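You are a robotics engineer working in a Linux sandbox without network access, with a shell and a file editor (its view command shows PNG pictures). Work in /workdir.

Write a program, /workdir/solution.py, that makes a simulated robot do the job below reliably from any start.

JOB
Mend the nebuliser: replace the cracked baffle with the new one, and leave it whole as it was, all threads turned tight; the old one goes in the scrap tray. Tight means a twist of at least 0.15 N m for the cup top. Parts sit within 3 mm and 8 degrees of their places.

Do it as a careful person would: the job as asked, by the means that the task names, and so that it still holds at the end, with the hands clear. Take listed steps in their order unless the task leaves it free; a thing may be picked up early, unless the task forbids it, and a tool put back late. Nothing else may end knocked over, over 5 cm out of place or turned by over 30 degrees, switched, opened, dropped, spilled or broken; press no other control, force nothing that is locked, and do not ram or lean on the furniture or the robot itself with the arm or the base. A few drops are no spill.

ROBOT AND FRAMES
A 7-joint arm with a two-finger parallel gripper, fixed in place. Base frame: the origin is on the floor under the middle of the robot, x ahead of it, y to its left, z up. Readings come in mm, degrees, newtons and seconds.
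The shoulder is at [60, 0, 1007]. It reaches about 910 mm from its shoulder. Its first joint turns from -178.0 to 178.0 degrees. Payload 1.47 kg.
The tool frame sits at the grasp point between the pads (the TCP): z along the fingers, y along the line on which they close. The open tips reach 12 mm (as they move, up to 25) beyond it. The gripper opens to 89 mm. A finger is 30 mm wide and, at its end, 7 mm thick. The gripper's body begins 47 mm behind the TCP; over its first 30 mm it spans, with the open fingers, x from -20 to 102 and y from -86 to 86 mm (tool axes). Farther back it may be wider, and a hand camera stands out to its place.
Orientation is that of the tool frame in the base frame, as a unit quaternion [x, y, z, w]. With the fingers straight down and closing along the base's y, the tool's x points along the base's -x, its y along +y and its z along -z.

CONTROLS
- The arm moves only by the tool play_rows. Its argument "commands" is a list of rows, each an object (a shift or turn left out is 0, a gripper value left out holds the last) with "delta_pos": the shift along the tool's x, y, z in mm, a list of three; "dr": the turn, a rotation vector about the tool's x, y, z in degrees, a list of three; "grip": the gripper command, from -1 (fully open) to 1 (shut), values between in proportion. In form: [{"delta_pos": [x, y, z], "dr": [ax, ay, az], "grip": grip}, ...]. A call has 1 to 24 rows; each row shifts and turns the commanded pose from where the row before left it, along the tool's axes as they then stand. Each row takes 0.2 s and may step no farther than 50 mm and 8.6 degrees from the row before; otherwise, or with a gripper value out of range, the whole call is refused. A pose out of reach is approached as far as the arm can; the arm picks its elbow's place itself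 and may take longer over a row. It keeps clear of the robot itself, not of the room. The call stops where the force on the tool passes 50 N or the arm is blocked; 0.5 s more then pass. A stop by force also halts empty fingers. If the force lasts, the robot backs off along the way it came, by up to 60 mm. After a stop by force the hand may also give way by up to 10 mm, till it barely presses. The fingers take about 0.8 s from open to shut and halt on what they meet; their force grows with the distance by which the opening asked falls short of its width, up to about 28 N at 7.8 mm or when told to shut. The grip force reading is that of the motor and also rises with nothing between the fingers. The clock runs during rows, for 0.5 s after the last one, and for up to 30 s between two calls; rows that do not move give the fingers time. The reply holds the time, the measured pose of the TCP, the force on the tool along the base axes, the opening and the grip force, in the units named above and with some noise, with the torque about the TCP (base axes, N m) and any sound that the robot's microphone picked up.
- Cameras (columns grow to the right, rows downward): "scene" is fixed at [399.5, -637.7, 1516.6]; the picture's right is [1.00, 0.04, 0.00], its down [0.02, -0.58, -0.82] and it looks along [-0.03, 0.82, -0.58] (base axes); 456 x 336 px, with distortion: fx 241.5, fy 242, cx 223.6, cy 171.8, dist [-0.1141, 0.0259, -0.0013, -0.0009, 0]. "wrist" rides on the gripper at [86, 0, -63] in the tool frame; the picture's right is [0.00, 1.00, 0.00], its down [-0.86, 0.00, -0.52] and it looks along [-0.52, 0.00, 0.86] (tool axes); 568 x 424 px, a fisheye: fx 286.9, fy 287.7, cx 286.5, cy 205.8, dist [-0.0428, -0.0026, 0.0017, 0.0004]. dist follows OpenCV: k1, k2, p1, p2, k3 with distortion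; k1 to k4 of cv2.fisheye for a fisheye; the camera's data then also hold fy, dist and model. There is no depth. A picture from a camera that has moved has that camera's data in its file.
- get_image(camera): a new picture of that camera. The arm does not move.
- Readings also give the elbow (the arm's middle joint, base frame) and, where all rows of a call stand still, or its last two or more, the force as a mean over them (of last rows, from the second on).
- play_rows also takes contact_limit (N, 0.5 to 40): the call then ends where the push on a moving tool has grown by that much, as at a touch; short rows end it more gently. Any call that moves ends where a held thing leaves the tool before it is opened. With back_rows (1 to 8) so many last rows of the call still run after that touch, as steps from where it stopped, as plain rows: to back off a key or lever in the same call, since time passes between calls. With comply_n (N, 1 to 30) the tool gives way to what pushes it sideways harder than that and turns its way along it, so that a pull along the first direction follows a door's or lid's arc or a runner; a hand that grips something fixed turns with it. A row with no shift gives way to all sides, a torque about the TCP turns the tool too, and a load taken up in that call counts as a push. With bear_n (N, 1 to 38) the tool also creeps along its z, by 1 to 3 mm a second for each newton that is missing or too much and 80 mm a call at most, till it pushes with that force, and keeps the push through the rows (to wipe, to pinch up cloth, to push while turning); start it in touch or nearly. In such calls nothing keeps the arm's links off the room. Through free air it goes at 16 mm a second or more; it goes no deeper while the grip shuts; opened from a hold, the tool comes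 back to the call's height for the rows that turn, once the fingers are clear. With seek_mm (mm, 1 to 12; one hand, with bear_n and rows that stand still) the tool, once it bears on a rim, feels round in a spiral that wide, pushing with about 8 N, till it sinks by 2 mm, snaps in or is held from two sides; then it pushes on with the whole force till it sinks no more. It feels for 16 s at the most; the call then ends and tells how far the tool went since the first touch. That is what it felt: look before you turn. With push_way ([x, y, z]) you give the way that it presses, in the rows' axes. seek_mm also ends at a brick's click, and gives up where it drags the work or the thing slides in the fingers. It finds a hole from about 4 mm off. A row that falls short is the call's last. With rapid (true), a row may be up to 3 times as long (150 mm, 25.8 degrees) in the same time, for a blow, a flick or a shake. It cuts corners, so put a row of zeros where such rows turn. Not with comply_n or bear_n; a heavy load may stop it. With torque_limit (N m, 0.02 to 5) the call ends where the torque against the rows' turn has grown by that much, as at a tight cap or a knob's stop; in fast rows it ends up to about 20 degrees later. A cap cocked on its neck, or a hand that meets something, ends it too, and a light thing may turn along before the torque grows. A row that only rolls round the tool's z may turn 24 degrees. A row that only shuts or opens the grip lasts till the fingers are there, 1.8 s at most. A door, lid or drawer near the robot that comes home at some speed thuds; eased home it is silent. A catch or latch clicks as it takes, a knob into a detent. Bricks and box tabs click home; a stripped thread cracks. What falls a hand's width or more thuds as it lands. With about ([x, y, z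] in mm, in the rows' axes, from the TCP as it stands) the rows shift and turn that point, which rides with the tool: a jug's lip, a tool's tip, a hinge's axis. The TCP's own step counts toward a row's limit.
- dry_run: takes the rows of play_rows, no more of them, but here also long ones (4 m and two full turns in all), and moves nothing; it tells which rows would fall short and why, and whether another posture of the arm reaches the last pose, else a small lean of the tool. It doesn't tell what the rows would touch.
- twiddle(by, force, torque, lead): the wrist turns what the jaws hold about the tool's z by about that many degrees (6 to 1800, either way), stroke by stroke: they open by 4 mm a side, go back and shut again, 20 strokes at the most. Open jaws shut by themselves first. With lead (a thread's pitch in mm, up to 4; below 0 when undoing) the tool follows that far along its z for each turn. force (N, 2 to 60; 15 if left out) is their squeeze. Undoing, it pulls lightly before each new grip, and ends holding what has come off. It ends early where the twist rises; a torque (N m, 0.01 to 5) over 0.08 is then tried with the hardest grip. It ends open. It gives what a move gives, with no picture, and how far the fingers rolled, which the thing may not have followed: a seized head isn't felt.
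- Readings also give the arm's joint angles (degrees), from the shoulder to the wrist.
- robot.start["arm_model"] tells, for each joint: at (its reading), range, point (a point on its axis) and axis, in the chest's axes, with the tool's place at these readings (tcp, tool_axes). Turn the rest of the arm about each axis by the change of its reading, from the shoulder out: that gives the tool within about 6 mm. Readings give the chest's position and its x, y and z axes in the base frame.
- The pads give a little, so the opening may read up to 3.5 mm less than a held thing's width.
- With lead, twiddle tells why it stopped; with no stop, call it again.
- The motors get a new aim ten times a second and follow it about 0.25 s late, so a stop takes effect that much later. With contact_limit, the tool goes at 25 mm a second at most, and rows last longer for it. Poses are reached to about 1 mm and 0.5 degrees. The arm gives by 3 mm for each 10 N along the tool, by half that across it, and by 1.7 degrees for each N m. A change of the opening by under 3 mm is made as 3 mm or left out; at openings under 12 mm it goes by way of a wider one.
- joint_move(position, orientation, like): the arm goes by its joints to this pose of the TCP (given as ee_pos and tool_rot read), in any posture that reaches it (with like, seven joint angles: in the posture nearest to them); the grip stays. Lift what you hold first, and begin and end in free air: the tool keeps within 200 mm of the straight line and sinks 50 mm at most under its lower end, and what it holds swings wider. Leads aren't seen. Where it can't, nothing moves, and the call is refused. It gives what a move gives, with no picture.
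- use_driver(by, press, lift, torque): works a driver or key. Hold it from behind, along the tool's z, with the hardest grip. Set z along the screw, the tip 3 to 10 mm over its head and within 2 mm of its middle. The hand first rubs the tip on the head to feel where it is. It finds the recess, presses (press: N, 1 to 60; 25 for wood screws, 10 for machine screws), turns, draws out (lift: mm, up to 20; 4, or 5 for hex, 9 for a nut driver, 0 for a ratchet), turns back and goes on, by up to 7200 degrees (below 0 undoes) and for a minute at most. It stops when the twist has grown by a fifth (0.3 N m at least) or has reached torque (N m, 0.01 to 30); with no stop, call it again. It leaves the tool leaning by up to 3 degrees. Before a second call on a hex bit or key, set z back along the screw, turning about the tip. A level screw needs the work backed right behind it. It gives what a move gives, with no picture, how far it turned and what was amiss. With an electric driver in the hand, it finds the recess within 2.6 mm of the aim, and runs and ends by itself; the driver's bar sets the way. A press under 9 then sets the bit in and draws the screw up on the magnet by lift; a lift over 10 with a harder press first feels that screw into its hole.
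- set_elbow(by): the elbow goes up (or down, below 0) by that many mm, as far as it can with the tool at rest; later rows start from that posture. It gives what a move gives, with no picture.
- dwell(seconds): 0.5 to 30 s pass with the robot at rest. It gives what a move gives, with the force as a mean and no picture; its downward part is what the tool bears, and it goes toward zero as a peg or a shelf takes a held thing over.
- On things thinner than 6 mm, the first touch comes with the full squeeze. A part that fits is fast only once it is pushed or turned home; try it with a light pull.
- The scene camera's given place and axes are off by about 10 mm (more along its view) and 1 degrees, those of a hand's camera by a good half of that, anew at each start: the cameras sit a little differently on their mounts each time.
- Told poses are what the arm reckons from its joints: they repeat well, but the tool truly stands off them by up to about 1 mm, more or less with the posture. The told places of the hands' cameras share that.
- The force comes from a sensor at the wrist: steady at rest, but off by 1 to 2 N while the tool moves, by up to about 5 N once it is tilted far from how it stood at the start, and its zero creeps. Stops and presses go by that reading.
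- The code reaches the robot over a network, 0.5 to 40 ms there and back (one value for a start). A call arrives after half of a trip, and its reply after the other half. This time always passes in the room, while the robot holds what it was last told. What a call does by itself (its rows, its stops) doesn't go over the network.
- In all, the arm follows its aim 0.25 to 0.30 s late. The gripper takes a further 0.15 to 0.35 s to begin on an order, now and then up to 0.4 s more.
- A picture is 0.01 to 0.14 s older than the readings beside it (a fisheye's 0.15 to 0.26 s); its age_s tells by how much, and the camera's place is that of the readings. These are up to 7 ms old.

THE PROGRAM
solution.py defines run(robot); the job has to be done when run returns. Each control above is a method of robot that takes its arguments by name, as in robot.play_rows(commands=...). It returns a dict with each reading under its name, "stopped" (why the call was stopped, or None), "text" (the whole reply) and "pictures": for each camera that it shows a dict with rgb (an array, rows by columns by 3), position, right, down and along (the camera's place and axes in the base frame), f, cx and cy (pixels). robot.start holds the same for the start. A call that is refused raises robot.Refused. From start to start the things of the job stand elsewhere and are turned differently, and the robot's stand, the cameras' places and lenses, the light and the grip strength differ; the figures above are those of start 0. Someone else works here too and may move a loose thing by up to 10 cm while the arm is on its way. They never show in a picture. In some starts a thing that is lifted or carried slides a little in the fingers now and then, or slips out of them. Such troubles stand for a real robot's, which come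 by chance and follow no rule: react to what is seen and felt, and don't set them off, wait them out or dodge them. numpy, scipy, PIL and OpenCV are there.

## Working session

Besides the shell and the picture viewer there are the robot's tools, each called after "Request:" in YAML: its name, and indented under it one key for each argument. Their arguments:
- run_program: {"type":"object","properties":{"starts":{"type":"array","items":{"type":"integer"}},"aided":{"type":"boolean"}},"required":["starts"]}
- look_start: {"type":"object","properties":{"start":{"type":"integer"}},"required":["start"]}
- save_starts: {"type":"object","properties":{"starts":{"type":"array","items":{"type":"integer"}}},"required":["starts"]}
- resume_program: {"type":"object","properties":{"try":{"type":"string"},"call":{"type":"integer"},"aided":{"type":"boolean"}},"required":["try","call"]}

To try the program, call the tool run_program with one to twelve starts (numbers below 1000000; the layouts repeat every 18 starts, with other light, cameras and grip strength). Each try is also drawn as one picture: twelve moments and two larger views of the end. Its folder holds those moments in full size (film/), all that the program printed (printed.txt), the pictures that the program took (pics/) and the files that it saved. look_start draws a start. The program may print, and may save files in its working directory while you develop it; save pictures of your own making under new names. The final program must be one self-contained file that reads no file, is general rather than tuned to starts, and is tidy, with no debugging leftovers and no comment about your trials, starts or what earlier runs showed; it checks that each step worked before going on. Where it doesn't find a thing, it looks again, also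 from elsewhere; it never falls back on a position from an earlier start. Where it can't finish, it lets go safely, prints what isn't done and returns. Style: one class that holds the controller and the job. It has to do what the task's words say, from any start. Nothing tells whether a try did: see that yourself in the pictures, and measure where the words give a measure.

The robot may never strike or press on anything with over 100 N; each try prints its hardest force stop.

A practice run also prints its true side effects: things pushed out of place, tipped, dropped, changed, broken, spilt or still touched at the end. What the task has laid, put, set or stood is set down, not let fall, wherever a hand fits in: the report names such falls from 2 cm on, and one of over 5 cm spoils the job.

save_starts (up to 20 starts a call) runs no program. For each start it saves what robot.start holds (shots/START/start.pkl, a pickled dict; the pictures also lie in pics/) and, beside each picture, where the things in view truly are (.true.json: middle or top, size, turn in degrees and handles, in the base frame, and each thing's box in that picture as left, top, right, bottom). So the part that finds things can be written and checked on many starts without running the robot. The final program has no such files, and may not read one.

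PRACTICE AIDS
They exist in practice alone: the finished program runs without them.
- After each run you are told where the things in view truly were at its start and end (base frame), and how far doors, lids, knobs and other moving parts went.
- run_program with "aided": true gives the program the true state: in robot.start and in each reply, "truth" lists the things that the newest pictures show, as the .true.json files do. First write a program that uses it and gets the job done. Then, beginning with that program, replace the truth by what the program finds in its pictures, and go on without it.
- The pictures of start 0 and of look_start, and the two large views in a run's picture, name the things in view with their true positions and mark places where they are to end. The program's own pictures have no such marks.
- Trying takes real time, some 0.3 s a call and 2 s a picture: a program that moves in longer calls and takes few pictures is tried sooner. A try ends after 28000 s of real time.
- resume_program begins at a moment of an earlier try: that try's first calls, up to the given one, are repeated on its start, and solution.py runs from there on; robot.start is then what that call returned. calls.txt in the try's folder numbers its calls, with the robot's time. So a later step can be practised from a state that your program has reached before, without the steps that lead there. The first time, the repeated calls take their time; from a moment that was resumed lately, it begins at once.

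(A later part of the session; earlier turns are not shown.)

```bash
cd /workdir && sed -n 1,420p ctl.py
```

```text
class Mender:
    """The arm's controller and the job. A step that doesn't work out raises RuntimeError and is tried again."""

    def __init__(self, robot):
        self.robot = robot
        self.reading = robot.start
        self.mount = np.zeros(6)    # how the hand camera sits off its told place
        self.grey = 120.0           # the bench's colour in the pictures
        self.cup = None             # the point of the bench under the cup's axis
        self.front = 180.0          # the heading of the nebuliser's front
        self.spout = 0.0            # the spout's heading from that front, as it was found
        self.inside = None          # how far each point of the map lies inside the bench's edge
        self.room = None            # how far the bench is bare round it
        self.clutter = 0 * MAP[..., 2]    # how high things that are no part of the job stand there
        self.poses = {}             # where each thing was last known to be
        self.held = None            # the part in the fingers
        self.grip = None            # its pose in the tool's frame
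        self.dropped = False        # whether the part at hand has fallen since it was last seen
        self.blocked = []           # tool axes with which the fingers didn't get at it
        self.idle_force = np.zeros(3)

    # The arm

    @property
    def tcp(self):
        return np.array(self.reading['ee_pos'])

    @property
    def axes(self):
        return Rotation.from_quat(self.reading['tool_rot']).as_matrix()

    @property
    def heading(self):
        return outward(self.tcp) + wrap(bearing(self.axes[:, 1]) + 90 - outward(self.tcp))

    @property
    def lean(self):
        return np.degrees(np.arctan2(self.axes[2, 0], -self.axes[2, 2]))

    @property
    def back(self):
        """The tool's heading that has the camera behind the cup and the spout between the fingers."""
        return wrap(self.front + self.spout + 180)

    @property
    def held_pose(self):
        return Record(place=self.tcp + self.axes @ self.grip.place, axes=self.axes @ self.grip.axes)

    def play(self, rows, **options):
        """Runs the rows and tells whether they ran to their end."""
        for first in range(0, len(rows), 24):
            self.reading = self.robot.play_rows(commands=rows[first:first + 24], **options)
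            if self.held and self.reading['width'] < self.grip.width - 6:
                self.dropped = True
                raise RuntimeError(f'the {self.forget_held().name} left the fingers')
            if 'out of reach' in self.reading['text']:
                raise RuntimeError('the arm fell short of a pose')
            if self.reading['stopped']:
                return False
        return True

    def rows_through(self, stations, step):
        """Rows that lead through stations, each a point, a heading and a lean."""
        point, axes, angles = self.tcp, self.axes, np.array([self.heading, self.lean])
        rows = []
        for goal, *goal_angles in stations:
            askew = Rotation.from_matrix(hand(*angles).T @ axes).as_rotvec(degrees=True)
            count = int(max(length(goal - point) / step, (length(goal_angles - angles) + length(askew)) / 8.4)) + 1
            shift, swing = (goal - point) / count, (goal_angles - angles) / count
            for left in reversed(range(count)):
                point, angles = point + shift, angles + swing
                new_axes = hand(*angles) @ turn(askew * left / count)
                rows.append(dict(delta_pos=(shift @ axes).tolist(),
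                                 dr=Rotation.from_matrix(axes.T @ new_axes).as_rotvec(degrees=True).tolist()))
                axes = new_axes
        return rows

    def move(self, *stations, step=35):
        """Goes through free air and comes to rest."""
        if not self.play(self.rows_through(stations, step) + [{}] * 2):
            self.play([{}] * 3)
            raise RuntimeError('the arm was stopped on its way')

    def shift(self, by, step=12):
        self.move((self.tcp + by, self.heading, self.lean), step=step)

    def lowest(self, relief, point, heading, lean, opening=None):
        """The least height of the TCP over a point at which the hand and its load are above a relief."""
        points = hand_points(opening or self.reading['width'])
        if self.held and not opening:
            points = np.vstack([points, self.grip.place + cloud(self.held, self.grip.axes)])
        points = points @ hand(heading, lean).T
        return self.cup[2] + (relief[cells(point + points)] - points[:, 2]).max()

    def above(self, point, heading, lean, height=0):
        """A station over a point that is clear of the things on the bench, drawn in as far as the arm's reach asks."""
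        point = point * FLAT + max(point[2], height, self.lowest(self.relief(24), point, heading, lean) + 10) * UP
        while span(point, heading, lean) > SPAN:
            point = point + 10 * unit(SHOULDER - point)
        return point, heading, lean

    def legs_to(self, point, heading, lean):
        """The way to a station as straight runs of close stations. The tool doesn't turn while it leans steeply."""
        here, there = (*self.tcp, self.heading), (*point, heading)
        corners = ([(*here, self.lean)] + [(*here, 0)] * int(self.lean > 45)
                   + [(*there, 0)] * int(lean > 45) + [(*there, lean)])
        return [np.linspace(start, end, int(length(np.subtract(end, start)) / 4) + 2)
                for start, end in zip(corners, corners[1:])]

    def travel(self, point, heading, lean=0):
        """Goes to a station, over the top of the things on the bench unless it is close by."""
        stations = []
        if length((point - self.tcp) * FLAT) > 30 or abs(heading - self.heading) + abs(lean - self.lean) > 20:
            legs, relief = self.legs_to(point, heading, lean), self.relief(24)
            height = max(self.cup[2] + CRUISE, *(self.lowest(relief, at[:3], *at[3:]) + 10 for at in np.vstack(legs)))
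            stations = [self.above(at[:3], *at[3:], height) for at in [legs[0][0]] + [leg[-1] for leg in legs]]
        self.move(*stations, (point, heading, lean))

    def carry(self, point, heading, lean=0, floor=0):
        """Takes the held part till the TCP is over a point, close above what it passes so that it can't fall far."""
        relief, stations = np.maximum(self.relief(15), floor), []
        for leg in self.legs_to(point * FLAT + self.tcp * UP, heading, lean):
            heights = [self.lowest(relief, at[:3], *at[3:]) + CLEARANCE for at in leg]
            leg[:, 2] = ndimage.grey_closing(np.pad(heights, 9, 'edge'), 9)[9:-9]
            stations += [(at[:3], *at[3:]) for at in leg[abs(np.diff(leg[:, 2], 2, prepend=0, append=0)) > 1]]
        self.move(*stations, step=16)

    def settle(self, point, offset=np.zeros(3)):
        """Works off the joints' stiction till a point of the tool's frame is right over the given one."""
        for _ in range(3):
            error = point - self.tcp - self.axes @ offset
            if length(error * [1, 1, 0.3]) < 0.4:
                return
            self.play([dict(delta_pos=np.clip(0.75 * error @ self.axes, -9, 9).tolist())])

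    def feel(self, by, force=2.5, step=2):
        """Shifts the tool gently and tells whether it met something."""
        count = min(24, int(length(by) / step) + 1)
        return not self.play([dict(delta_pos=(by @ self.axes / count).tolist())] * count, contact_limit=force)

    def roll(self, angle, **options):
        """Turns the tool clockwise, as seen from above, following the cup's thread."""
        count = int(abs(angle) / 14) + 1
        row = dict(dr=[0, 0, angle / count], delta_pos=[0, 0, angle / count * PITCH / 360])
        return self.play([row] * count, **options)

    def forget_held(self):
        part, self.held = self.held, None
        self.poses[part.name] = self.held_pose
        return part

    def set_jaws(self, width):
        if self.held:
            self.forget_held()
        self.play([dict(grip=float(np.clip(1 - width / 44.5, -1, 1)))])

    def take_hold(self, part):
        """Shuts the fingers on a part, which centres it between them and squares it up."""
        pose = self.poses[part.name]
        place, axes = (pose.place - self.tcp) @ self.axes, self.axes.T @ pose.axes
        if abs(axes[1, 2]) < 0.7:
            axes = turn(np.degrees(np.cross(axes[:, 2], unit(axes[:, 2] * [1, 0, 1])))) @ axes
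        across = cloud(part, axes)[:, 1]
        place[1] = -(across.min() + across.max()) / 2
        self.idle_force = np.array(self.reading['ft_force'])
        self.set_jaws(0)
        if not -5 < self.reading['width'] - width_in(part, axes) < 10:
            self.set_jaws(np.ptp(across) + 20)
            self.dropped = True
            raise RuntimeError(f'the fingers missed the {part.name}')
        self.held, self.grip = part, Record(place=place, axes=axes, width=self.reading['width'])

    def let_go(self):
        self.set_jaws(self.reading['width'] + 20)
        self.shift(-55 * self.axes[:, 2])

    def lean_for(self, point):
        """The least outward lean with which the tool gets over a point."""
        high = point * FLAT + (self.cup[2] + 150) * UP
        return next((lean for lean in (0, *range(8, 40, 4)) if span(high, outward(point), lean) < SPAN), 40)

    def get_ready(self):
        """Takes a posture, elbow up, that leaves the wrist room to roll both ways."""
        if self.tcp[2] < 1050:
            with suppress(RuntimeError):
                self.move(self.above(self.tcp, self.heading, self.lean, 1080))
        self.reading = self.robot.joint_move(position=[535, 0, 1127], orientation=[1, 0, 0, 0],
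                                             like=[0, 0, 0, 90, 0, 90, 0])

    def keep_posture(self):
        joints = self.reading['joint angles']
        if max(abs(joints[2]), abs(joints[4])) > 30:
            self.get_ready()

    # Looking

    def picture(self):
        return self.robot.get_image(camera='wrist')['pictures']['wrist']

    def look(self):
        return make_view(self.picture(), self.grey, self.mount)

    def look_from(self, point, heading, lean=0):
        self.travel(point, heading, lean)
        return self.look()

    def look_at_front(self):
        return self.look_from(self.cup - 125 * way(self.back) + 245 * UP, self.back, 40)

    def views_over(self, point, distance):
        """Two views down on a point, side by side."""
        out, lean = outward(point), np.clip((length((point - SHOULDER) * FLAT) - 380) / 8, 0, 40)
        middle = point - distance * hand(out, lean)[:, 2]
        return [self.look_from(*self.above(middle + side * way(out + 90), out, lean)) for side in (-50, 50)]

    def overview(self, x):
        """Two pictures of the bench from high up, side by side."""
        pictures = []
        for y in (-120, 120):
            self.move((self.tcp * FLAT + max(self.tcp[2], 1000) * UP, self.heading, self.lean),
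                      (np.array([x, y, 1150.0]), 0, 38))
            pictures.append(self.picture())
        return pictures

    def views_of(self, pictures):
        return [make_view(picture, self.grey, self.mount) for picture in pictures]

    def survey(self):
        """Finds the nebuliser, the new baffle, the scrap tray and the bare parts of the bench."""
        for x in (440, 520, 380):
            pictures = self.overview(x)
            self.grey = np.median(pictures[0]['rgb'])
            if self.sight_cup(self.views_of(pictures)) and self.calibrate(pictures):
                break
        else:
            raise RuntimeError('the nebuliser is not to be seen')
        for part in (MOUTHPIECE, CUP_TOP, GUARD, OLD_BAFFLE):
            self.poses[part.name] = self.seat_of(part)
        for x in (520, 380, 440):
            if self.sight_trays(self.views_of(pictures)):
                return self.map_bench(self.views_of(pictures))
            pictures = self.overview(x)
        raise RuntimeError('the new baffle or the scrap tray is not to be seen')

    def sight_cup(self, views):
        """Finds the cup roughly: its top is the largest teal thing on which two views agree."""
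        found = [patch for z in range(700, 960, 8)
                 for patch in patches(views, 'teal', grid(np.array([600, 0, z]), 400, 5), 45)]
        if not found:
            return False
        place = max(found, key=lambda patch: patch.share).place - (CUP_TOP.seat + 17) * UP
        cup = fit(views, CLOSED_CUP, place, turn(UP * self.front), FLOATING, reach=12)
        self.cup = cup.place
        return cup.match > 0.3 and self.find_nebuliser(CLOSED_CUP)

    def find_nebuliser(self, marker):
        """Looks down on the nebuliser's last known place for its cup and for the button that tells its front."""
        for aside in (0, 50, -50):
            heading = outward(self.cup) + aside
            views = [self.look_from(self.cup - 70 * way(heading) + 290 * UP, heading, 20)]
            poses = [(place, turn(UP * self.front)) for place in grid(self.cup, 120, 30).reshape(-1, 3)]
            cup = recognise(views, marker, poses, 15, SLIDING)
            poses = [(cup.place + turn(UP * front) @ BUTTON_PLACE, np.eye(3)) for front in range(0, 360, 6)]
            button = recognise(views, BUTTON, poses, 9, SLIDING)
            if min(cup.match, button.match) > 0.4:
                self.cup, self.front = cup.place, bearing(button.place - cup.place) - bearing(BUTTON_PLACE)
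                return True
        return False

    def calibrate(self, pictures):
        """Finds the bench's grey and height, and how the camera sits, from views all round the cup and a touch."""
        points = grid(self.cup, 220, 6)
        beside = abs(self.gap_to_case(points) - 50) < 25
        self.grey = self.grey * np.median([sample(view, view.rgb, points)[beside]
                                           for view in self.views_of(pictures)], (0, 1))
        out = outward(self.cup)
        views = [self.look(), self.look_at_front(), self.look_from(self.cup + 240 * UP, out + 120),
                 self.look_from(self.cup + 240 * UP + 60 * way(out + 110), out + 10),
                 self.look_from(self.cup + 240 * UP, out - 110)]
        if not self.fit_mount(views, FLOATING):
            return False
        self.set_jaws(0)
        self.travel(self.cup + (DOME + TIPS + 14) * UP + 3 * way(self.back), self.back)
        if not self.feel(-26 * UP, step=1.1):
            self.set_jaws(89)
            return False
        self.cup[2] = self.tcp[2] - TIPS - DOME
        self.shift(12 * UP)
        self.set_jaws(89)
        views += [self.look(), self.look_from(self.cup + 168 * UP, self.back)]
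        self.shift(45 * UP)
        if not self.fit_mount(views, SLIDING):
            return False
        self.follow_button(views[:2])
        self.spout = self.spout_heading(views[1])
        return True

    def fit_mount(self, views, slack):
        mount = np.zeros(6)
        cup = Record(place=self.cup)
        for reach in (14, 4):
            views = [remount(view, mount) for view in views]
            cup = fit(views, CLOSED_CUP, cup.place, turn(UP * self.front), slack, reach, mount)
            mount = cup.mount
        if cup.match > 0.75:
            self.cup, self.mount = cup.place, mount
        return cup.match > 0.75

    def follow_button(self, views):
        button = recognise(views, BUTTON, [(self.cup + turn(UP * self.front) @ BUTTON_PLACE, np.eye(3))], 18, SLIDING)
        if button.match > 0.7:
            self.front = bearing(button.place - self.cup) - bearing(BUTTON_PLACE)

    def spout_heading(self, view):
        """Where the spout points, counted from the nebuliser's front."""
        poses = [(self.cup + (MOUTHPIECE.seat + rise) * UP, turn(UP * (self.front + aside)))
                 for aside in range(-36, 37, 3) for rise in (0, 3, 6)]
        hole = recognise([view], SPOUT_HOLE, poses, 0, (0.6, 0.6, 4, 0, 0, 10))
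        if hole.match < 0.6:
            raise RuntimeError('the spout is not to be seen from the front')
        return wrap(bearing(hole.axes[:, 0]) - self.front)

    def map_bench(self, views):
        """Maps the bench by where it shows bare. What hides its far edge may be tall; the rest is low."""
        gap = self.gap_to_case(MAP)
        labels, _ = ndimage.label(np.any([bare(view, MAP + self.cup * UP) for view in views], 0))
        clear = np.isin(labels, labels[(gap < 50) & (labels > 0)])
        known = np.minimum(gap, length((MAP - self.poses[TRAY.name].place) * FLAT) - 70) < 20
        low = cv2.erode(cv2.dilate(np.uint8(clear | known), disc(66 / CELL)), disc(54 / CELL)) > 0
        past_near_edge = np.maximum.accumulate(low)
        on_bench = past_near_edge & np.maximum.accumulate(low[::-1])[::-1]
        self.clutter = np.clip(2.2 * CELL * np.cumsum(past_near_edge & ~on_bench, 0), 60 * (on_bench & ~low), 280)
        self.inside, self.room = (CELL * ndimage.distance_transform_edt(area) for area in (on_bench, clear))

    def sight_trays(self, views):
        baffles = patches(views, 'blue', MAP + (self.cup[2] + 22) * UP, 18)
        trays = patches(views, 'red', MAP + (self.cup[2] + 15) * UP, 120)
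        if not baffles or not trays or min(baffles[0].share, trays[0].share) < 0.45:
            return False
        self.poses[NEW_BAFFLE.name] = Record(place=baffles[0].place + (TRAY_FLOOR - 22) * UP, axes=np.eye(3))
        self.poses[TRAY.name] = recognise(views, TRAY, resting_poses(TRAY, trays[0].place - 15 * UP), 12, RESTING)
        return True

    def seat_of(self, part):
        return Record(place=self.cup + part.seat * UP, axes=turn(UP * (self.front + self.spout)))

    def on_cup(self, part):
        return self.poses[part.name].place[2] > self.cup[2] + part.seat - 4 and upright(self.poses[part.name])

    def visible(self, thing):
        """The thing's shape without what the cup hides of it."""
        sunk = thing.name in (GUARD.name, OLD_BAFFLE.name, NEW_BAFFLE.name) and self.on_cup(thing)
        return shape(thing.colour, *thing.pieces, hidden_below=CUP_TOP.entry - thing.seat if sunk else -1)

    def spot(self, thing):
        """Looks for a thing near its last known pose; tells how far off it is, or None."""
        pose = self.poses[thing.name]
        points = pose.place + cloud(thing, pose.axes)
        turns = [turn(UP * by) for by in (0, -4, 4, -8, 8, -14, 14, -22, 22)]
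        poses = [(points.mean(0) + by @ (pose.place - points.mean(0)), by @ pose.axes) for by in turns]
        views = [self.look()]
        found = fit(views, self.visible(thing), pose.place, pose.axes, RESTING)
        if found.match < 0.8:
            found = max(found, recognise(views, self.visible(thing), poses, 18, RESTING), key=lambda at: at.match)
        if found.match < 0.55:
            return None
        self.poses[thing.name] = found
        return length(found.place + cloud(thing, found.axes) - points).mean()

    def seek(self, thing):
        """Searches for a thing that isn't where it was: first round that place, then all over the bench."""
        last = self.poses[thing.name].place * FLAT + self.cup * UP
        for x in (None, 440, 520):
            self.keep_posture()
            views = self.views_of(self.overview(x)) if x else self.views_over(last, 260)
            if any(self.examine(thing, guess) for guess in self.guesses(thing, views, last, MAP)[:3]):
                self.dropped = False
                return
        raise RuntimeError(f'the {thing.name} is not to be found')

    def guesses(self, thing, views, last, points):
        """Where over some points of the map the thing's middle may be, going by its colour; likeliest first."""
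        low, high, found = self.relief(0, thing) - 15, self.relief(15, thing) + 32, []
        for height in range(8, 180, 10):
            for patch in patches(views, thing.colour, points + (self.cup[2] + height) * UP, thing.size):
                cell = cells(patch.place)
                if self.inside[cell] and low[cell] < height < high[cell]:
                    found.append((patch.share - length(patch.place - last) / 2000, patch.place))
        places = [place for _, place in sorted(found, key=lambda item: -item[0])]
        return [place for i, place in enumerate(places) if all(length(place - other) > 30 for other in places[:i])]

    def examine(self, thing, middle):
        """Looks closely at a point to tell whether, and how, the thing rests there."""
        views = self.views_over(middle, 90 + thing.size)
        middle = (self.guesses(thing, views, middle, grid(middle * FLAT, 30 + thing.size, CELL)) + [middle])[0]
        height = middle[2] - self.cup[2]
        poses = [pose for level in ((0, TRAY_FLOOR) if height < 55 else (CASE.height,))
                 for pose in resting_poses(thing, middle + (level - height) * UP)]
        found = recognise(views, thing, poses, 15, RESTING)
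        if found.match < 0.75 and thing is not TRAY:
            poses = [pose for rise in (-4, 4) for pose in propped_poses(thing, middle + rise * UP)]
            propped = fit(views, thing, *search(views, thing, poses, 6), TUMBLING, reach=5)
            found = propped if propped.match > found.match + 0.15 else found
        if found.match < (0.5 if thing.colour in COLOURS else 0.65):
            return False
        self.poses[thing.name] = found
        return True

    def follow_grip(self, view):
        """Measures how the held part now sits in the fingers."""
        part, pose = self.held, self.held_pose
        if not upright(pose):
            return
        pad = np.array([(x, self.grip.width / 2 + y, z) for x in (-15, 15) for y in (-1.5, 9) for z in (-25, 25)])
        thing = shape(part.colour, *part.pieces,
                      covers=[(pad * [1, side, 1] - self.grip.place) @ self.grip.axes for side in (-1, 1)])
        slack = (0.15, 0.15, 5, 1, 1, 8)
        found = fit([view], thing, pose.place, pose.axes, slack)
        if found.match < 0.8:
            pivot = self.tcp + 15 * self.axes[:, 2]
```

```bash
cd /workdir && sed -n '421,$p' ctl.py
```

```text
            turns = [turn(self.axes[:, 1] * tip + UP * twist) for tip in (-12, -6, 0, 6, 12)
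                     for twist in ((-8, 0, 8) if part is MOUTHPIECE else (0,))]
            poses = [(pivot + by @ (pose.place - pivot) - drop * UP, by @ pose.axes)
                     for by in turns for drop in range(-2, 17, 2)]
            slid = recognise([view], thing, poses, 0, slack)
            found = slid if slid.match > found.match + 0.1 else found
        if found.match > 0.45:
            self.grip.place, self.grip.axes = (found.place - self.tcp) @ self.axes, self.axes.T @ found.axes

    # Room on the bench

    def gap_to_case(self, points):
        local = ((points - self.cup) @ turn(UP * self.front))[..., :2]
        return length(np.maximum(abs(local - CASE.middle) - CASE.half, 0))

    def relief(self, margin, without=None):
        """For each point of the map, the height of the tallest thing within margin of it."""
        heights = self.clutter.copy()
        things = [(thing, self.poses[thing.name]) for thing in THINGS
                  if thing.name in self.poses and thing is not without and thing is not self.held]
        for thing, pose in things + [(NEBULISER, Record(place=self.cup, axes=turn(UP * self.front)))]:
            points = pose.place + cloud(thing, pose.axes)
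            np.maximum.at(heights, cells(points), points[:, 2] - self.cup[2])
        return cv2.dilate(heights, disc(margin / CELL))

    def best_grip(self, part, pose):
        """The station from which a part that rests freely is best taken, and its cost, 0 for an easy straight grip."""
        out = outward(pose.place)
        if abs(pose.axes[2, 2]) > 0.97 and part is not MOUTHPIECE:
            asides = np.arange(-120, 121, 20)
        else:
            asides = wrap(bearing(pose.axes[:, 0 if abs(pose.axes[2, 2]) > 0.97 else 2]) + np.arange(4) * 90 - out)
        reliefs = [self.relief(margin, part) for margin in (3, 9, 21)]
        choices = []
        for heading, lean, off in product(out + asides, (LEANS[0], -16, 0, 10, 24, 40), (0, -8, 8)):
            axes = hand(heading, lean)
            point = grip_point(part, pose, axes) + off * way(heading)
            grip = Record(place=(pose.place - point) @ axes, axes=axes.T @ pose.axes)
            approach = [point - by * axes[:, 2] for by in (42, 65)]
            opening = width_in(part, grip.axes) + 20
            hits = [[self.lowest(relief, at, heading, lean, opening) > at[2] for relief in reliefs]
                    for at in [point] + approach]
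            cost = (regrips(part, grip) + np.sum(hits * np.array([[3, 0.3, 0.1], [9, 0.3, 0.1], [9, 0, 0]]))
                    + 9 * (not all(in_reach(at, heading, lean) for at in [point] + approach))
                    + 1.5 * sum(abs(axes - tried).max() < 0.2 for tried in self.blocked)
                    + (abs(heading - out) + 2 * abs(lean) + 15 * abs(off) + abs(placing_lean(grip))) / 1000)
            choices.append(Record(cost=cost, station=(point, heading, lean)))
        return min(choices, key=lambda choice: choice.cost)

    def free_spot(self, lean):
        """A roomy spot near the cup and far from the bench's edge, with a heading, that suits the next grip too."""
        room = np.minimum(self.room, CELL * ndimage.distance_transform_edt(self.relief(CELL) < 3))
        radius = length((MAP - SHOULDER) * FLAT)
        merit = (np.minimum(room, 55) + 0.4 * np.minimum(self.inside, 135) - 0.16 * length((MAP - self.cup) * FLAT)
                 - 0.2 * np.maximum(radius - 600, 0))
        usable = (room > 30) & (radius > 280) & (radius < 660) & (np.indices(room.shape) % 6 == 0).all(0)
        choices = [(value - 0.03 * abs(outward(point) + aside - self.heading), point, outward(point) + aside)
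                   for point, value in zip(MAP[usable] + self.cup * UP, merit[usable]) for aside in range(-90, 91, 30)]
        relief, found = self.relief(21), []
        for value, point, heading in sorted(choices, key=lambda choice: -choice[0]):
            axes = hand(heading, lean)
            tcp = point - self.foot_offset(axes)
            if in_reach(tcp, heading, lean) and self.lowest(relief, tcp, heading, lean, self.grip.width + 20) < tcp[2] + 9:
                pose = Record(place=tcp + axes @ self.grip.place, axes=axes @ self.grip.axes)
                cost = self.best_grip(self.held, pose).cost - (not upright(pose))
                found.append((value - 100 * cost, point, heading))
                if cost < 0.3 or len(found) > 150:
                    break
        if not found:
            raise RuntimeError('there is no free spot on the bench')
        return max(found, key=lambda choice: choice[0])[1:]

    # Picking up and setting down

    def grip_station(self, part):
        """Where and how the tool takes the part as it now rests."""
        pose = self.poses[part.name]
        if self.on_cup(part) and part is not MOUTHPIECE:
            heading = outward(self.cup) - STROKE / 2 if part is CUP_TOP else self.back
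            return grip_point(part, pose, hand(heading)), heading, 0
        grip = self.best_grip(part, pose)
        if grip.cost > 9:
            raise RuntimeError(f'the hand does not get at the {part.name}')
        return grip.station

    def close_in(self, part, distance):
        """Brings the open fingers before the part and looks at it; tells how far off it was, or None."""
        point, heading, lean = self.grip_station(part)
        axes = hand(heading, lean)
        opening = width_in(part, axes.T @ self.poses[part.name].axes) + 20
        if abs(opening - self.reading['width']) > 4:
            self.set_jaws(opening)
        self.travel(point - distance * axes[:, 2], heading, lean)
        return self.spot(part)

    def pick(self, part):
        """Finds the part, takes it once it is seen to be at rest, and frees it from the cup."""
        for _ in range(6):
            self.keep_posture()
            if self.dropped or self.close_in(part, 65) is None:
                self.seek(part)
                continue
            point, before = self.grip_station(part)[0], self.poses[part.name]
            moved = self.close_in(part, 42)
            if moved is not None and moved < 2:
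                break
        else:
            raise RuntimeError(f'the {part.name} does not stay where it is')
        point += grip_point(part, self.poses[part.name], self.axes) - grip_point(part, before, self.axes)
        self.blocked.append(self.axes)
        if self.feel(point - self.tcp, force=6, step=4) and length(point - self.tcp) > 4:
            raise RuntimeError(f'something is in the way of the hand at the {part.name}')
        self.settle(point)
        self.take_hold(part)
        self.blocked.clear()
        if self.on_cup(part):
            self.free_from_cup(part)
            self.shift(max(0, self.cup[2] + max(part.entry, GUARD.entry) - self.held_pose.place[2]) * UP, step=7)

    def foot_offset(self, axes):
        """From the TCP to the underside of the held part, for these tool axes."""
        return underside((self.grip.place + cloud(self.held, self.grip.axes)) @ axes.T)

    def hover(self, point, heading, lean, floor=0):
        self.carry(point - self.foot_offset(hand(heading, lean)), heading, lean, floor)

    def set_down(self, level):
        """Lowers the held part and lets go of it if it comes to rest at this level; tells whether it did."""
        self.follow_grip(self.look())
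        goal = self.cup[2] + level - self.foot_offset(self.axes)[2]
        touched = self.feel((goal + 8 - self.tcp[2]) * UP, force=4, step=5) or self.feel(-18 * UP)
        if not touched or abs(self.tcp[2] - goal) > 7:
            return False
        part, pose = self.held, self.held_pose
        self.let_go()
        if upright(pose):
            self.poses[part.name] = Record(place=pose.place * FLAT + (self.cup[2] + level) * UP,
                                           axes=turn(UP * bearing(pose.axes[:, 0])))
        if self.spot(part) is None:
            self.seek(part)
        return True

    def park(self):
        """Stands the held part on the bench, or lays it so that it can be stood up next."""
        for _ in range(4):
            lean = placing_lean(self.grip)
            point, heading = self.free_spot(lean)
            self.hover(point, heading, lean)
            if self.set_down(0):
                return
            self.room = np.minimum(self.room, length((MAP - point) * FLAT))
        raise RuntimeError(f'the {self.held.name} could not be set down')

    def fetch(self, part):
        """Ends with the part straight in the fingers, setting it down and taking it anew as often as that needs."""
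        for _ in range(5):
            if not self.held:
                self.pick(part)
            if not regrips(part, self.grip):
                return
            self.park()
        raise RuntimeError(f'the {part.name} does not sit straight in the fingers')

    # Taking apart

    def free_from_cup(self, part):
        depth = self.cup[2] + part.entry - self.held_pose.place[2]
        if part is MOUTHPIECE:
            self.ease_off()
        elif part is CUP_TOP and depth > 1.5:
            self.unscrew()
        elif part is GUARD:
            self.slip_off_baffle()

    def ease_off(self):
        """Twists the mouthpiece to and fro under a pull too light to lift the nebuliser."""
        twist = [dict(dr=[0, 0, 5 * sign]) for sign in (1, 1, -1, -1, -1, -1, 1, 1)]
        for count in range(24):
            force = self.reading['ft_force'] - self.idle_force
            by = 0.15 * force * FLAT + np.clip(0.45 * (7 + count // 8 + force[2]), 0, 3) * UP
            self.play([dict(delta_pos=(by @ self.axes).tolist())] + twist)
            free = self.reading['ft_force'][2] > self.idle_force[2] - 2
            if free and self.held_pose.place[2] > self.cup[2] + MOUTHPIECE.entry:
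                return
        raise RuntimeError('the mouthpiece does not come off')

    def regrip(self, heading):
        """Lets go of the cup top, rolls back to a heading and takes it again."""
        self.set_jaws(60)
        angle = self.heading - heading
        count = int(abs(angle) / 22) + 1
        self.play([dict(dr=[0, 0, angle / count])] * count)
        self.take_hold(CUP_TOP)

    def unscrew(self):
        for _ in range(6):
            self.roll(-4)
            self.roll(4 - STROKE)
            height = self.tcp[2]
            self.feel(6 * UP, force=4, step=1)
            if self.tcp[2] > height + 3.5:
                return
            self.regrip(outward(self.tcp) - STROKE / 2)
        raise RuntimeError('the cup top does not come off')

    def slip_off_baffle(self):
        """Raises the guard a little and makes sure that the baffle doesn't come along in it."""
        for _ in range(6):
            self.shift(15 * UP, step=3)
            view, opening = self.look(), grid(self.held_pose.place + 37 * UP, 3, 1)
            if max(sample(view, tint(view, baffle.colour), opening).mean() for baffle in (OLD_BAFFLE, NEW_BAFFLE)) < 0.45:
                return
            self.feel(-19 * UP)
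            self.set_jaws(40)
            self.move((self.tcp, self.heading + 15, 0))
            self.take_hold(GUARD)
        raise RuntimeError('the baffle sticks in the spray guard')

    def take_off(self, part):
        if not self.held:
            self.pick(part)
        self.park()

    def scrap(self, part):
        self.fetch(part)
        for _ in range(6):
            tray = self.poses[TRAY.name].place
            point = tray - way(outward(tray)) * min(15, self.lean_for(tray))
            self.hover(point, outward(tray), self.lean_for(point), floor=TRAY_RIM + 5)
            moved = self.spot(TRAY)
            if moved is None:
                self.seek(TRAY)
            elif moved < 8:
                break
        else:
            raise RuntimeError('the scrap tray does not stay where it is')
        if not self.set_down(TRAY_FLOOR):
            raise RuntimeError('the floor of the scrap tray was not felt')
        if self.spot(TRAY) is None:
            self.seek(TRAY)
        if length((self.poses[part.name].place - self.poses[TRAY.name].place) * FLAT) > 50:
            raise RuntimeError('the cracked baffle is not in the scrap tray')

    # Putting together

    def aim_at_cup(self, heading):
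        """Looks at the cup and at the held part in one picture."""
        marker = CLOSED_CUP if self.held is MOUTHPIECE else OPEN_CUP
        for _ in range(5):
            self.carry(self.cup - 25 * way(heading), heading)
            view = self.look()
            found = recognise([view], marker, [(self.cup, turn(UP * self.front))], 15, SLIDING)
            if found.match < 0.55:
                self.find_nebuliser(marker)
                continue
            before, self.cup = self.cup, found.place
            if length(self.cup - before) < 3:
                self.follow_button([view])
                self.follow_grip(view)
                return
        raise RuntimeError('the cup is not to be found')

    def tap(self, aside, depth):
        """Lowers the held part beside the cup's axis till it touches; tells the height of its foot."""
        start = self.cup + aside + (self.held.entry + 4) * UP
        lift = max(0, start[2] - self.held_pose.place[2]) * UP
        self.play(self.rows_through([(self.tcp + lift, self.heading, 0),
                                     (start - hand(self.heading) @ self.grip.place, self.heading, 0)], 7))
        self.settle(start, self.grip.place)
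        self.feel((self.cup[2] + depth - self.held_pose.place[2]) * UP, step=1.5)
        return self.held_pose.place[2] - self.cup[2]

    def insert(self, heading):
        """Taps round the cup's axis till the held part goes in; tells the height of the rim that it passed."""
        part = self.held
        self.aim_at_cup(heading)
        if regrips(part, self.grip):
            raise RuntimeError(f'the {part.name} has slid in the fingers')
        if part is MOUTHPIECE:
            heading = self.heading + wrap(self.front + self.spout - bearing(self.held_pose.axes[:, 0]))
        over = self.cup - hand(heading) @ self.grip.place
        self.move((over * FLAT + self.tcp * UP, heading, 0), (over + (max(part.entry, GUARD.entry) + 8) * UP, heading, 0), step=15)
        if part.entry < GUARD.entry:
            self.feel((self.cup[2] + part.entry + 4 - self.held_pose.place[2]) * UP, step=4)
        shallow = part in (CUP_TOP, MOUTHPIECE)
        rim = self.tap(3.2 * way(heading + 90), part.seat) if shallow else part.entry
        rings = [(0, 1), (1.2, 6), (2.3, 11)]
        for aside in (radius * way(heading + 360 * i / count) for radius, count in rings for i in range(count)):
            if self.tap(aside, part.seat - 4) < (rim - 1.3 if shallow else part.seat + 6):
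                return rim
        self.shift(45 * UP, step=7)
        self.park()
        raise RuntimeError(f'the {part.name} does not go in')

    def screw_tight(self):
        """Runs the cup top down in long strokes and tightens it in small steps, feeling the twist."""
        out, idle = outward(self.tcp), self.reading['ft_torque'][2]
        self.play([dict(delta_pos=[0, 0, 1.5])])
        total = 0
        for _ in range(160):
            twist = self.reading['ft_torque'][2] - idle
            if twist > TIGHT:
                return
            if twist > 0.2 and total < 360 or total > FREE_RUN + 480:
                break
            if self.heading < out - STROKE / 2 + 8:
                self.regrip(out + STROKE / 2)
            before = self.heading
            if total < FREE_RUN - 5 and twist < 0.1:
                self.roll(min(FREE_RUN - total, before - out + STROKE / 2), torque_limit=0.13)
            else:
                self.roll(6 if twist < 0.1 else 2 if twist < 0.22 else 0.8)
            total += before - self.heading
        raise RuntimeError('the thread of the cup top does not take')

    def push_on(self, rim):
        """Works the mouthpiece on till it holds, sets its spout right and presses it home with shut fingers."""
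        twist = [dict(dr=[0, 0, 1.5 * sign]) for sign in (1, 1, -1, -1, -1, -1, 1, 1)]
        for force in (10, 12, 14, 16):
            self.play([{}] * 4 + twist, bear_n=force, comply_n=2)
            if self.held_pose.place[2] < self.cup[2] + rim - 6:
                break
        else:
            self.ease_off()
            self.shift(45 * UP)
            self.park()
            raise RuntimeError('the mouthpiece does not go on')
        self.let_go()
        for _ in range(4):
            error = self.spout_heading(self.look_at_front()) - self.spout
            if abs(error) < 3.5:
                break
            self.poses[MOUTHPIECE.name].axes = turn(UP * (self.front + self.spout + error))
            point, heading, _ = self.grip_station(MOUTHPIECE)
            self.travel(point + 45 * UP, heading)
            self.feel(point - self.tcp, force=6, step=4)
            self.take_hold(MOUTHPIECE)
            self.play([dict(dr=[0, 0, error / 6])] * 6)
            self.let_go()
        self.travel(self.cup + (DOME + TIPS + 14) * UP + 3 * way(self.back), self.back)
        self.set_jaws(0)
        self.feel(-18 * UP, step=1.1)
        for force in (16, 20, 24, 28, 33, 38):
            self.play([{}] * 7, bear_n=force, comply_n=2)
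            if 'snap' in self.reading['text'] or self.tcp[2] < self.cup[2] + DOME + TIPS + 0.7:
                break
        self.shift(25 * UP)
        self.set_jaws(89)

    def check_seated(self, part):
        views = [self.look_from(self.cup + (CRUISE + 5) * UP, self.back + aside) for aside in (40, -40)]
        seat = self.seat_of(part)
        poses = [(seat.place + rise * UP, seat.axes) for rise in range(0, 24, 2)]
        found = recognise(views, self.visible(part), poses, 6, (9, 9, 9, 0, 0, 9))
        if found.match > 0.5:
            self.poses[part.name] = found
        if found.match < 0.5 or found.place[2] > seat.place[2] + 2.5:
            raise RuntimeError(f'the {part.name} is not home')

    def put_on(self, part):
        self.fetch(part)
        rim = self.insert(outward(self.cup) + STROKE / 2 if part is CUP_TOP else self.back)
        if part is MOUTHPIECE:
            self.push_on(rim)
        else:
            if part is CUP_TOP:
                self.screw_tight()
            self.let_go()
        self.check_seated(part)
        if part is MOUTHPIECE and abs(self.spout_heading(self.look_at_front()) - self.spout) > 6:
            raise RuntimeError('the spout points askew')

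    # The job

    def back_off(self):
        """Gets the hand clear after a mishap. What is on the cup is left there."""
        if self.held:
            foot = self.held_pose.place - self.cup
            if length(foot * FLAT) < 15 and foot[2] < self.held.entry - 1:
                self.set_jaws(self.reading['width'] + 20)
        if self.cup is not None and self.tcp[2] < self.cup[2] + CRUISE:
            self.feel((-10 if self.held else -50) * self.axes[:, 2], force=8, step=5)
        if not self.held:
            self.keep_posture()

    def attempt(self, step, *parts, tries=5):
        for _ in range(tries):
            try:
                step(*parts)
                return True
            except (RuntimeError, self.robot.Refused) as trouble:
                print(f'Trouble: {trouble}.')
            with suppress(RuntimeError, self.robot.Refused):
                self.back_off()
        return False

    def withdraw(self):
        if self.held:
            self.park()
        if self.cup is not None:
            self.travel(self.cup - 120 * way(outward(self.cup)) + 320 * UP, outward(self.cup))

    def mend(self):
        steps = [('get the arm ready', self.get_ready), ('find the things', self.survey)]
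        steps += [(f'take off the {part.name}', self.take_off, part) for part in (MOUTHPIECE, CUP_TOP, GUARD)]
        steps += [('scrap the cracked baffle', self.scrap, OLD_BAFFLE)]
        steps += [(f'fit the {part.name}', self.put_on, part) for part in (NEW_BAFFLE, GUARD, CUP_TOP, MOUTHPIECE)]
        while steps and self.attempt(*steps[0][1:]):
            steps.pop(0)
        self.attempt(self.withdraw, tries=2)
        print('Not done: ' + '; '.join(step[0] for step in steps) + '.' if steps else 'The nebuliser is mended.')


def run(robot):
    Mender(robot).mend()
```

```bash
cd /workdir && cat tail.py mkjob.py j_seek.py summ.py ed.py
```

```text
# ---- development logging
import builtins, pickle, functools, traceback, time as _time
LOG = open('log.txt', 'w'); PICS = []; TRUTH = {}; DEPTH = [0]; COUNT = [0]; NOW = [0]
np.set_printoptions(precision=1, suppress=True, linewidth=200)
def log(*a): builtins.print('%4d %5.0f' % (COUNT[0], NOW[0]), ' ' * DEPTH[0], *a, file=LOG, flush=True)
def print(*a): log('PRINT', *a); builtins.print(*a)
class Budget(BaseException): pass
class Spy:
    def __init__(s, r): s.r = r; s.start = r.start; s.Refused = r.Refused; s.m = None
    def __getattr__(s, name):
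        def f(**k):
            COUNT[0] += 1
            if COUNT[0] > BUDGET: raise Budget()
            r = getattr(s.r, name)(**k)
            for x in r.get('truth') or []:
                o = TRUTH.get(x['name'])
                if o and 'centre' in x and 'shirt' not in x['name'] and (x['name'] not in [p.name for p in (MOUTHPIECE, CUP_TOP, GUARD, OLD_BAFFLE, NEW_BAFFLE)] or abs(x['tilt'] - o['tilt']) > 8) and length(np.subtract(o['centre'], x['centre'])) > 2.5: log('MOVED', x['name'], o['centre'], x['centre'], x['yaw'], x['tilt'])
                TRUTH[x['name']] = x
            if name == 'get_image':
                P = dict(r['pictures']['wrist']); m = s.m
                P.update(png=cv2.imencode('.jpg', P.pop('rgb'), [1, 97, cv2.IMWRITE_JPEG_SAMPLING_FACTOR, cv2.IMWRITE_JPEG_SAMPLING_FACTOR_444])[1], known=dict(TRUTH), ee=m.tcp, R=m.axes, tag=str(COUNT[0]), grey=m.grey, mount=m.mount); PICS.append(P)
            else:
                NOW[0] = r['time']
                x = [l[:150] for l in r['text'].split('\n') if not l.startswith(('mean force', 'chest', 'elbow', 'truth', 'pictures', 'time:', 'ee_pos', 'tool_rot', 'ft_force:', 'ft_torque:', 'width', 'grip_force', 'joint')) and 'as much as was asked' not in l and 'stops so far' not in l]
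                if x: log('#', np.array(r['ee_pos']), r['width'], x)
                if 'bear_n' in k: log('bear', k['bear_n'], np.array(r['ee_pos']), r['ft_force'])
            return r
        return f
def brief(v):
    if isinstance(v, Record): return getattr(v, 'name', None) or getattr(v, 'colour', None) or 'at %s m=%.2f' % (v.place, getattr(v, 'match', -1)) if not hasattr(v, 'rgb') else 'view'
    if isinstance(v, (list, tuple)): return '[' + ','.join(brief(x) for x in v[:3]) + ']'
    if isinstance(v, dict) or callable(v) or np.size(v) > 12: return '.'
    return '%.1f' % v if isinstance(v, float) else str(v)
def err(part, pose):
    t = TRUTH.get(part.name)
    if not t: return ''
    c = np.vstack(part.pieces); c = pose.place + pose.axes @ ((c.min(0) + c.max(0)) / 2)
    return 'err %s tilt %d/%.0f' % (c - t['centre'], t['tilt'], np.degrees(np.arccos(np.clip(pose.axes[2, 2], -1, 1)))) + (' yaw %.0f' % wrap(bearing(pose.axes[:, 0]) + 90 - t['yaw']) if part is MOUTHPIECE else '')
def cuperr(m):
    t = TRUTH.get('loan nebuliser')
    return 'cup %s front %.1f ' % (m.cup, m.front) + ('err %s %.1f' % (m.cup - (t['centre'] + 36 * way(t['yaw']) - 57 * UP), wrap(m.front + 90 - t['yaw'])) if t and m.cup is not None else '')
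EXTRA = dict(spot=lambda m, p: brief(m.poses[p.name]) + ' ' + err(p, m.poses[p.name]) + ' last %.2f' % LAST[0], check_seated=lambda m, p: brief(m.poses[p.name]) + err(p, m.poses[p.name]),
    examine=lambda m, p, x: '%.2f ' % LAST[0] + err(p, m.poses[p.name]),
    follow_grip=lambda m, v: '%s m=%.2f %s' % (m.grip.place, LAST[0], err(m.held, m.held_pose)), take_hold=lambda m, p: '%s %s' % (m.grip.place, m.grip.width),
    fit_mount=lambda m, *a: '%.2f %s %s' % (LAST[0], m.mount, cuperr(m)), find_nebuliser=lambda m, *a: cuperr(m), aim_at_cup=lambda m, *a: cuperr(m), sight_trays=lambda m, v: '%s %s' % (brief(m.poses.get('scrap tray')), brief(m.poses.get('new baffle'))),
    tap=lambda m, *a: '%s %s' % (m.held_pose.place - m.cup, m.reading['ft_force']), screw_tight=lambda m: str(TQ[-30:]))
LAST = [0]; TQ = []
_fit = fit
def fit(*a, **k):
    f = _fit(*a, **k); LAST[0] = f.match; return f
def traced(name):
    f = getattr(Mender, name)
    def g(m, *a, **k):
        big = name not in EXTRA and name not in ('spout_heading', 'free_spot', 'guesses', 'grip_station')
        if big: log('>', name, *map(brief, a), np.round(m.reading['joint angles']).astype(int) if name in ('pick', 'get_ready', 'set_down') else '')
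        DEPTH[0] += 1
        try: r = f(m, *a, **k)
        finally: DEPTH[0] -= 1
        if not big or r is not None: log('<', name, *map(brief, a), '=', brief(r), EXTRA[name](m, *a) if name in EXTRA else '')
        return r
    setattr(Mender, name, g)
for _n in list(EXTRA) + 'get_ready grip_station survey sight_cup calibrate spout_heading seek guesses free_spot pick set_down park take_off scrap put_on insert push_on slip_off_baffle withdraw'.split():
    if hasattr(Mender, _n): traced(_n)
_roll = Mender.roll
def _r(m, *a, **k):
    r = _roll(m, *a, **k); TQ.append(m.reading['ft_torque'][2]); return r
Mender.roll = _r
BUDGET = 650
def job(m): m.mend()
def run(robot):
    spy = Spy(robot); m = spy.m = Mender(spy)
    try: job(m)
    except BaseException: print(traceback.format_exc()[-900:])
    finally:
        pickle.dump(PICS, open('pics.pkl', 'wb')); pickle.dump({k: v for k, v in m.__dict__.items() if k not in ('robot', 'reading')}, open('state.pkl', 'wb'))
        log('END', [(k, v['centre'], v['yaw'], v['tilt']) for k, v in TRUTH.items() if k in ('mouthpiece', 'cup top', 'loan nebuliser')])
import sys,pickle,base64,zlib,numpy as np
# mkjob.py jobfile [run whose state is embedded]
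s=open('vis.py').read()+open('ctl.py').read()+open('tail.py').read()
if len(sys.argv)>2:
    S=pickle.load(open(f'runs/{sys.argv[2]}/state.pkl','rb'))
    for k in ('inside','room','clutter'): S[k]=np.clip(S[k],0,255).astype(np.uint8)
    s+='import base64, zlib\nSTATE = pickle.loads(zlib.decompress(base64.b64decode(%r)))\n'%base64.b64encode(zlib.compress(pickle.dumps(S)))
    s+='def restore(m):\n    m.__dict__.update(STATE)\n    for k in ("inside","room","clutter"): setattr(m,k,STATE[k]*1.0)\n'
open('solution.py','w').write(s+open(sys.argv[1]).read())
def job(m):
    restore(m)
    part = GUARD if m.reading['width'] > 20 else NEW_BAFFLE
    for k in ('mouthpiece', 'cup top', 'spray guard'): m.poses.pop(k)
    m.held, m.grip = part, Record(place=np.array([0, 0, part.hold * 1.0]), axes=np.diag([-1., 1, -1]), width=m.reading['width'])
    h = m.heading
    m.aim_at_cup(h)
    m.carry(m.cup, h)
    for r, a in ((1.5, 0), (1.5, 120), (1.5, 240), (2.5, 60), (2.5, 180), (3.5, 300)):
        z = m.tap(r * way(a), part.seat - 4)
        t = m.reading['time']
        m.play([{}] * 4, bear_n=6, seek_mm=4)
        log('RESULT', r, a, z, m.held_pose.place - m.cup, m.reading['ft_force'], m.reading['time'] - t)
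        m.shift((m.cup[2] + 135 - m.held_pose.place[2]) * UP, step=6)
        m.aim_at_cup(h)
        m.carry(m.cup, h)
import sys,glob,re,numpy as np
for d in sorted(x for a in sys.argv[1:] for x in glob.glob(f'runs/{a}*')):
    T=open(d+'/log.txt').read()
    taps=[b.count('< tap') for b in T.split('> insert')[1:]]
    sp=[float(x) for x in re.findall(r'< spot .* = [\d.]+ at .*? m=([\d.]+)',T)]
    fg=re.findall(r'follow_grip view = None \[(.*?)\] m=([\d.]+)',T)
    J=np.array([[int(v) for v in x.split()] for x in re.findall(r'> (?:pick|set_down) .*?\[([-\d ]+)\]',T)] or [[0]*7])
    print(d[5:],'taps',taps,'spot min',min(sp or [0]),'grip z',[round(float(a.split()[2])) for a,b in fg],'m',min([b for a,b in fg] or [0]),'J3/5',abs(J).max(0)[[2,4]],'ready',T.count('> get_ready'),'seek',T.count('> seek'),'moved',sorted(set(re.findall(r'MOVED ([a-z ]+) \[',T))),'tq',re.findall(r'([\d.]+)\]\n',''.join(l+'\n' for l in T.split('\n') if 'screw_tight' in l)),re.findall(r'Trouble: (.*)',T)[:4])
def sub(f,*pairs):
    s=open(f).read()
    for a,b in zip(pairs[::2],pairs[1::2]):
        assert s.count(a)==1,(s.count(a),a)
        s=s.replace(a,b)
    open(f,'w').write(s)
```

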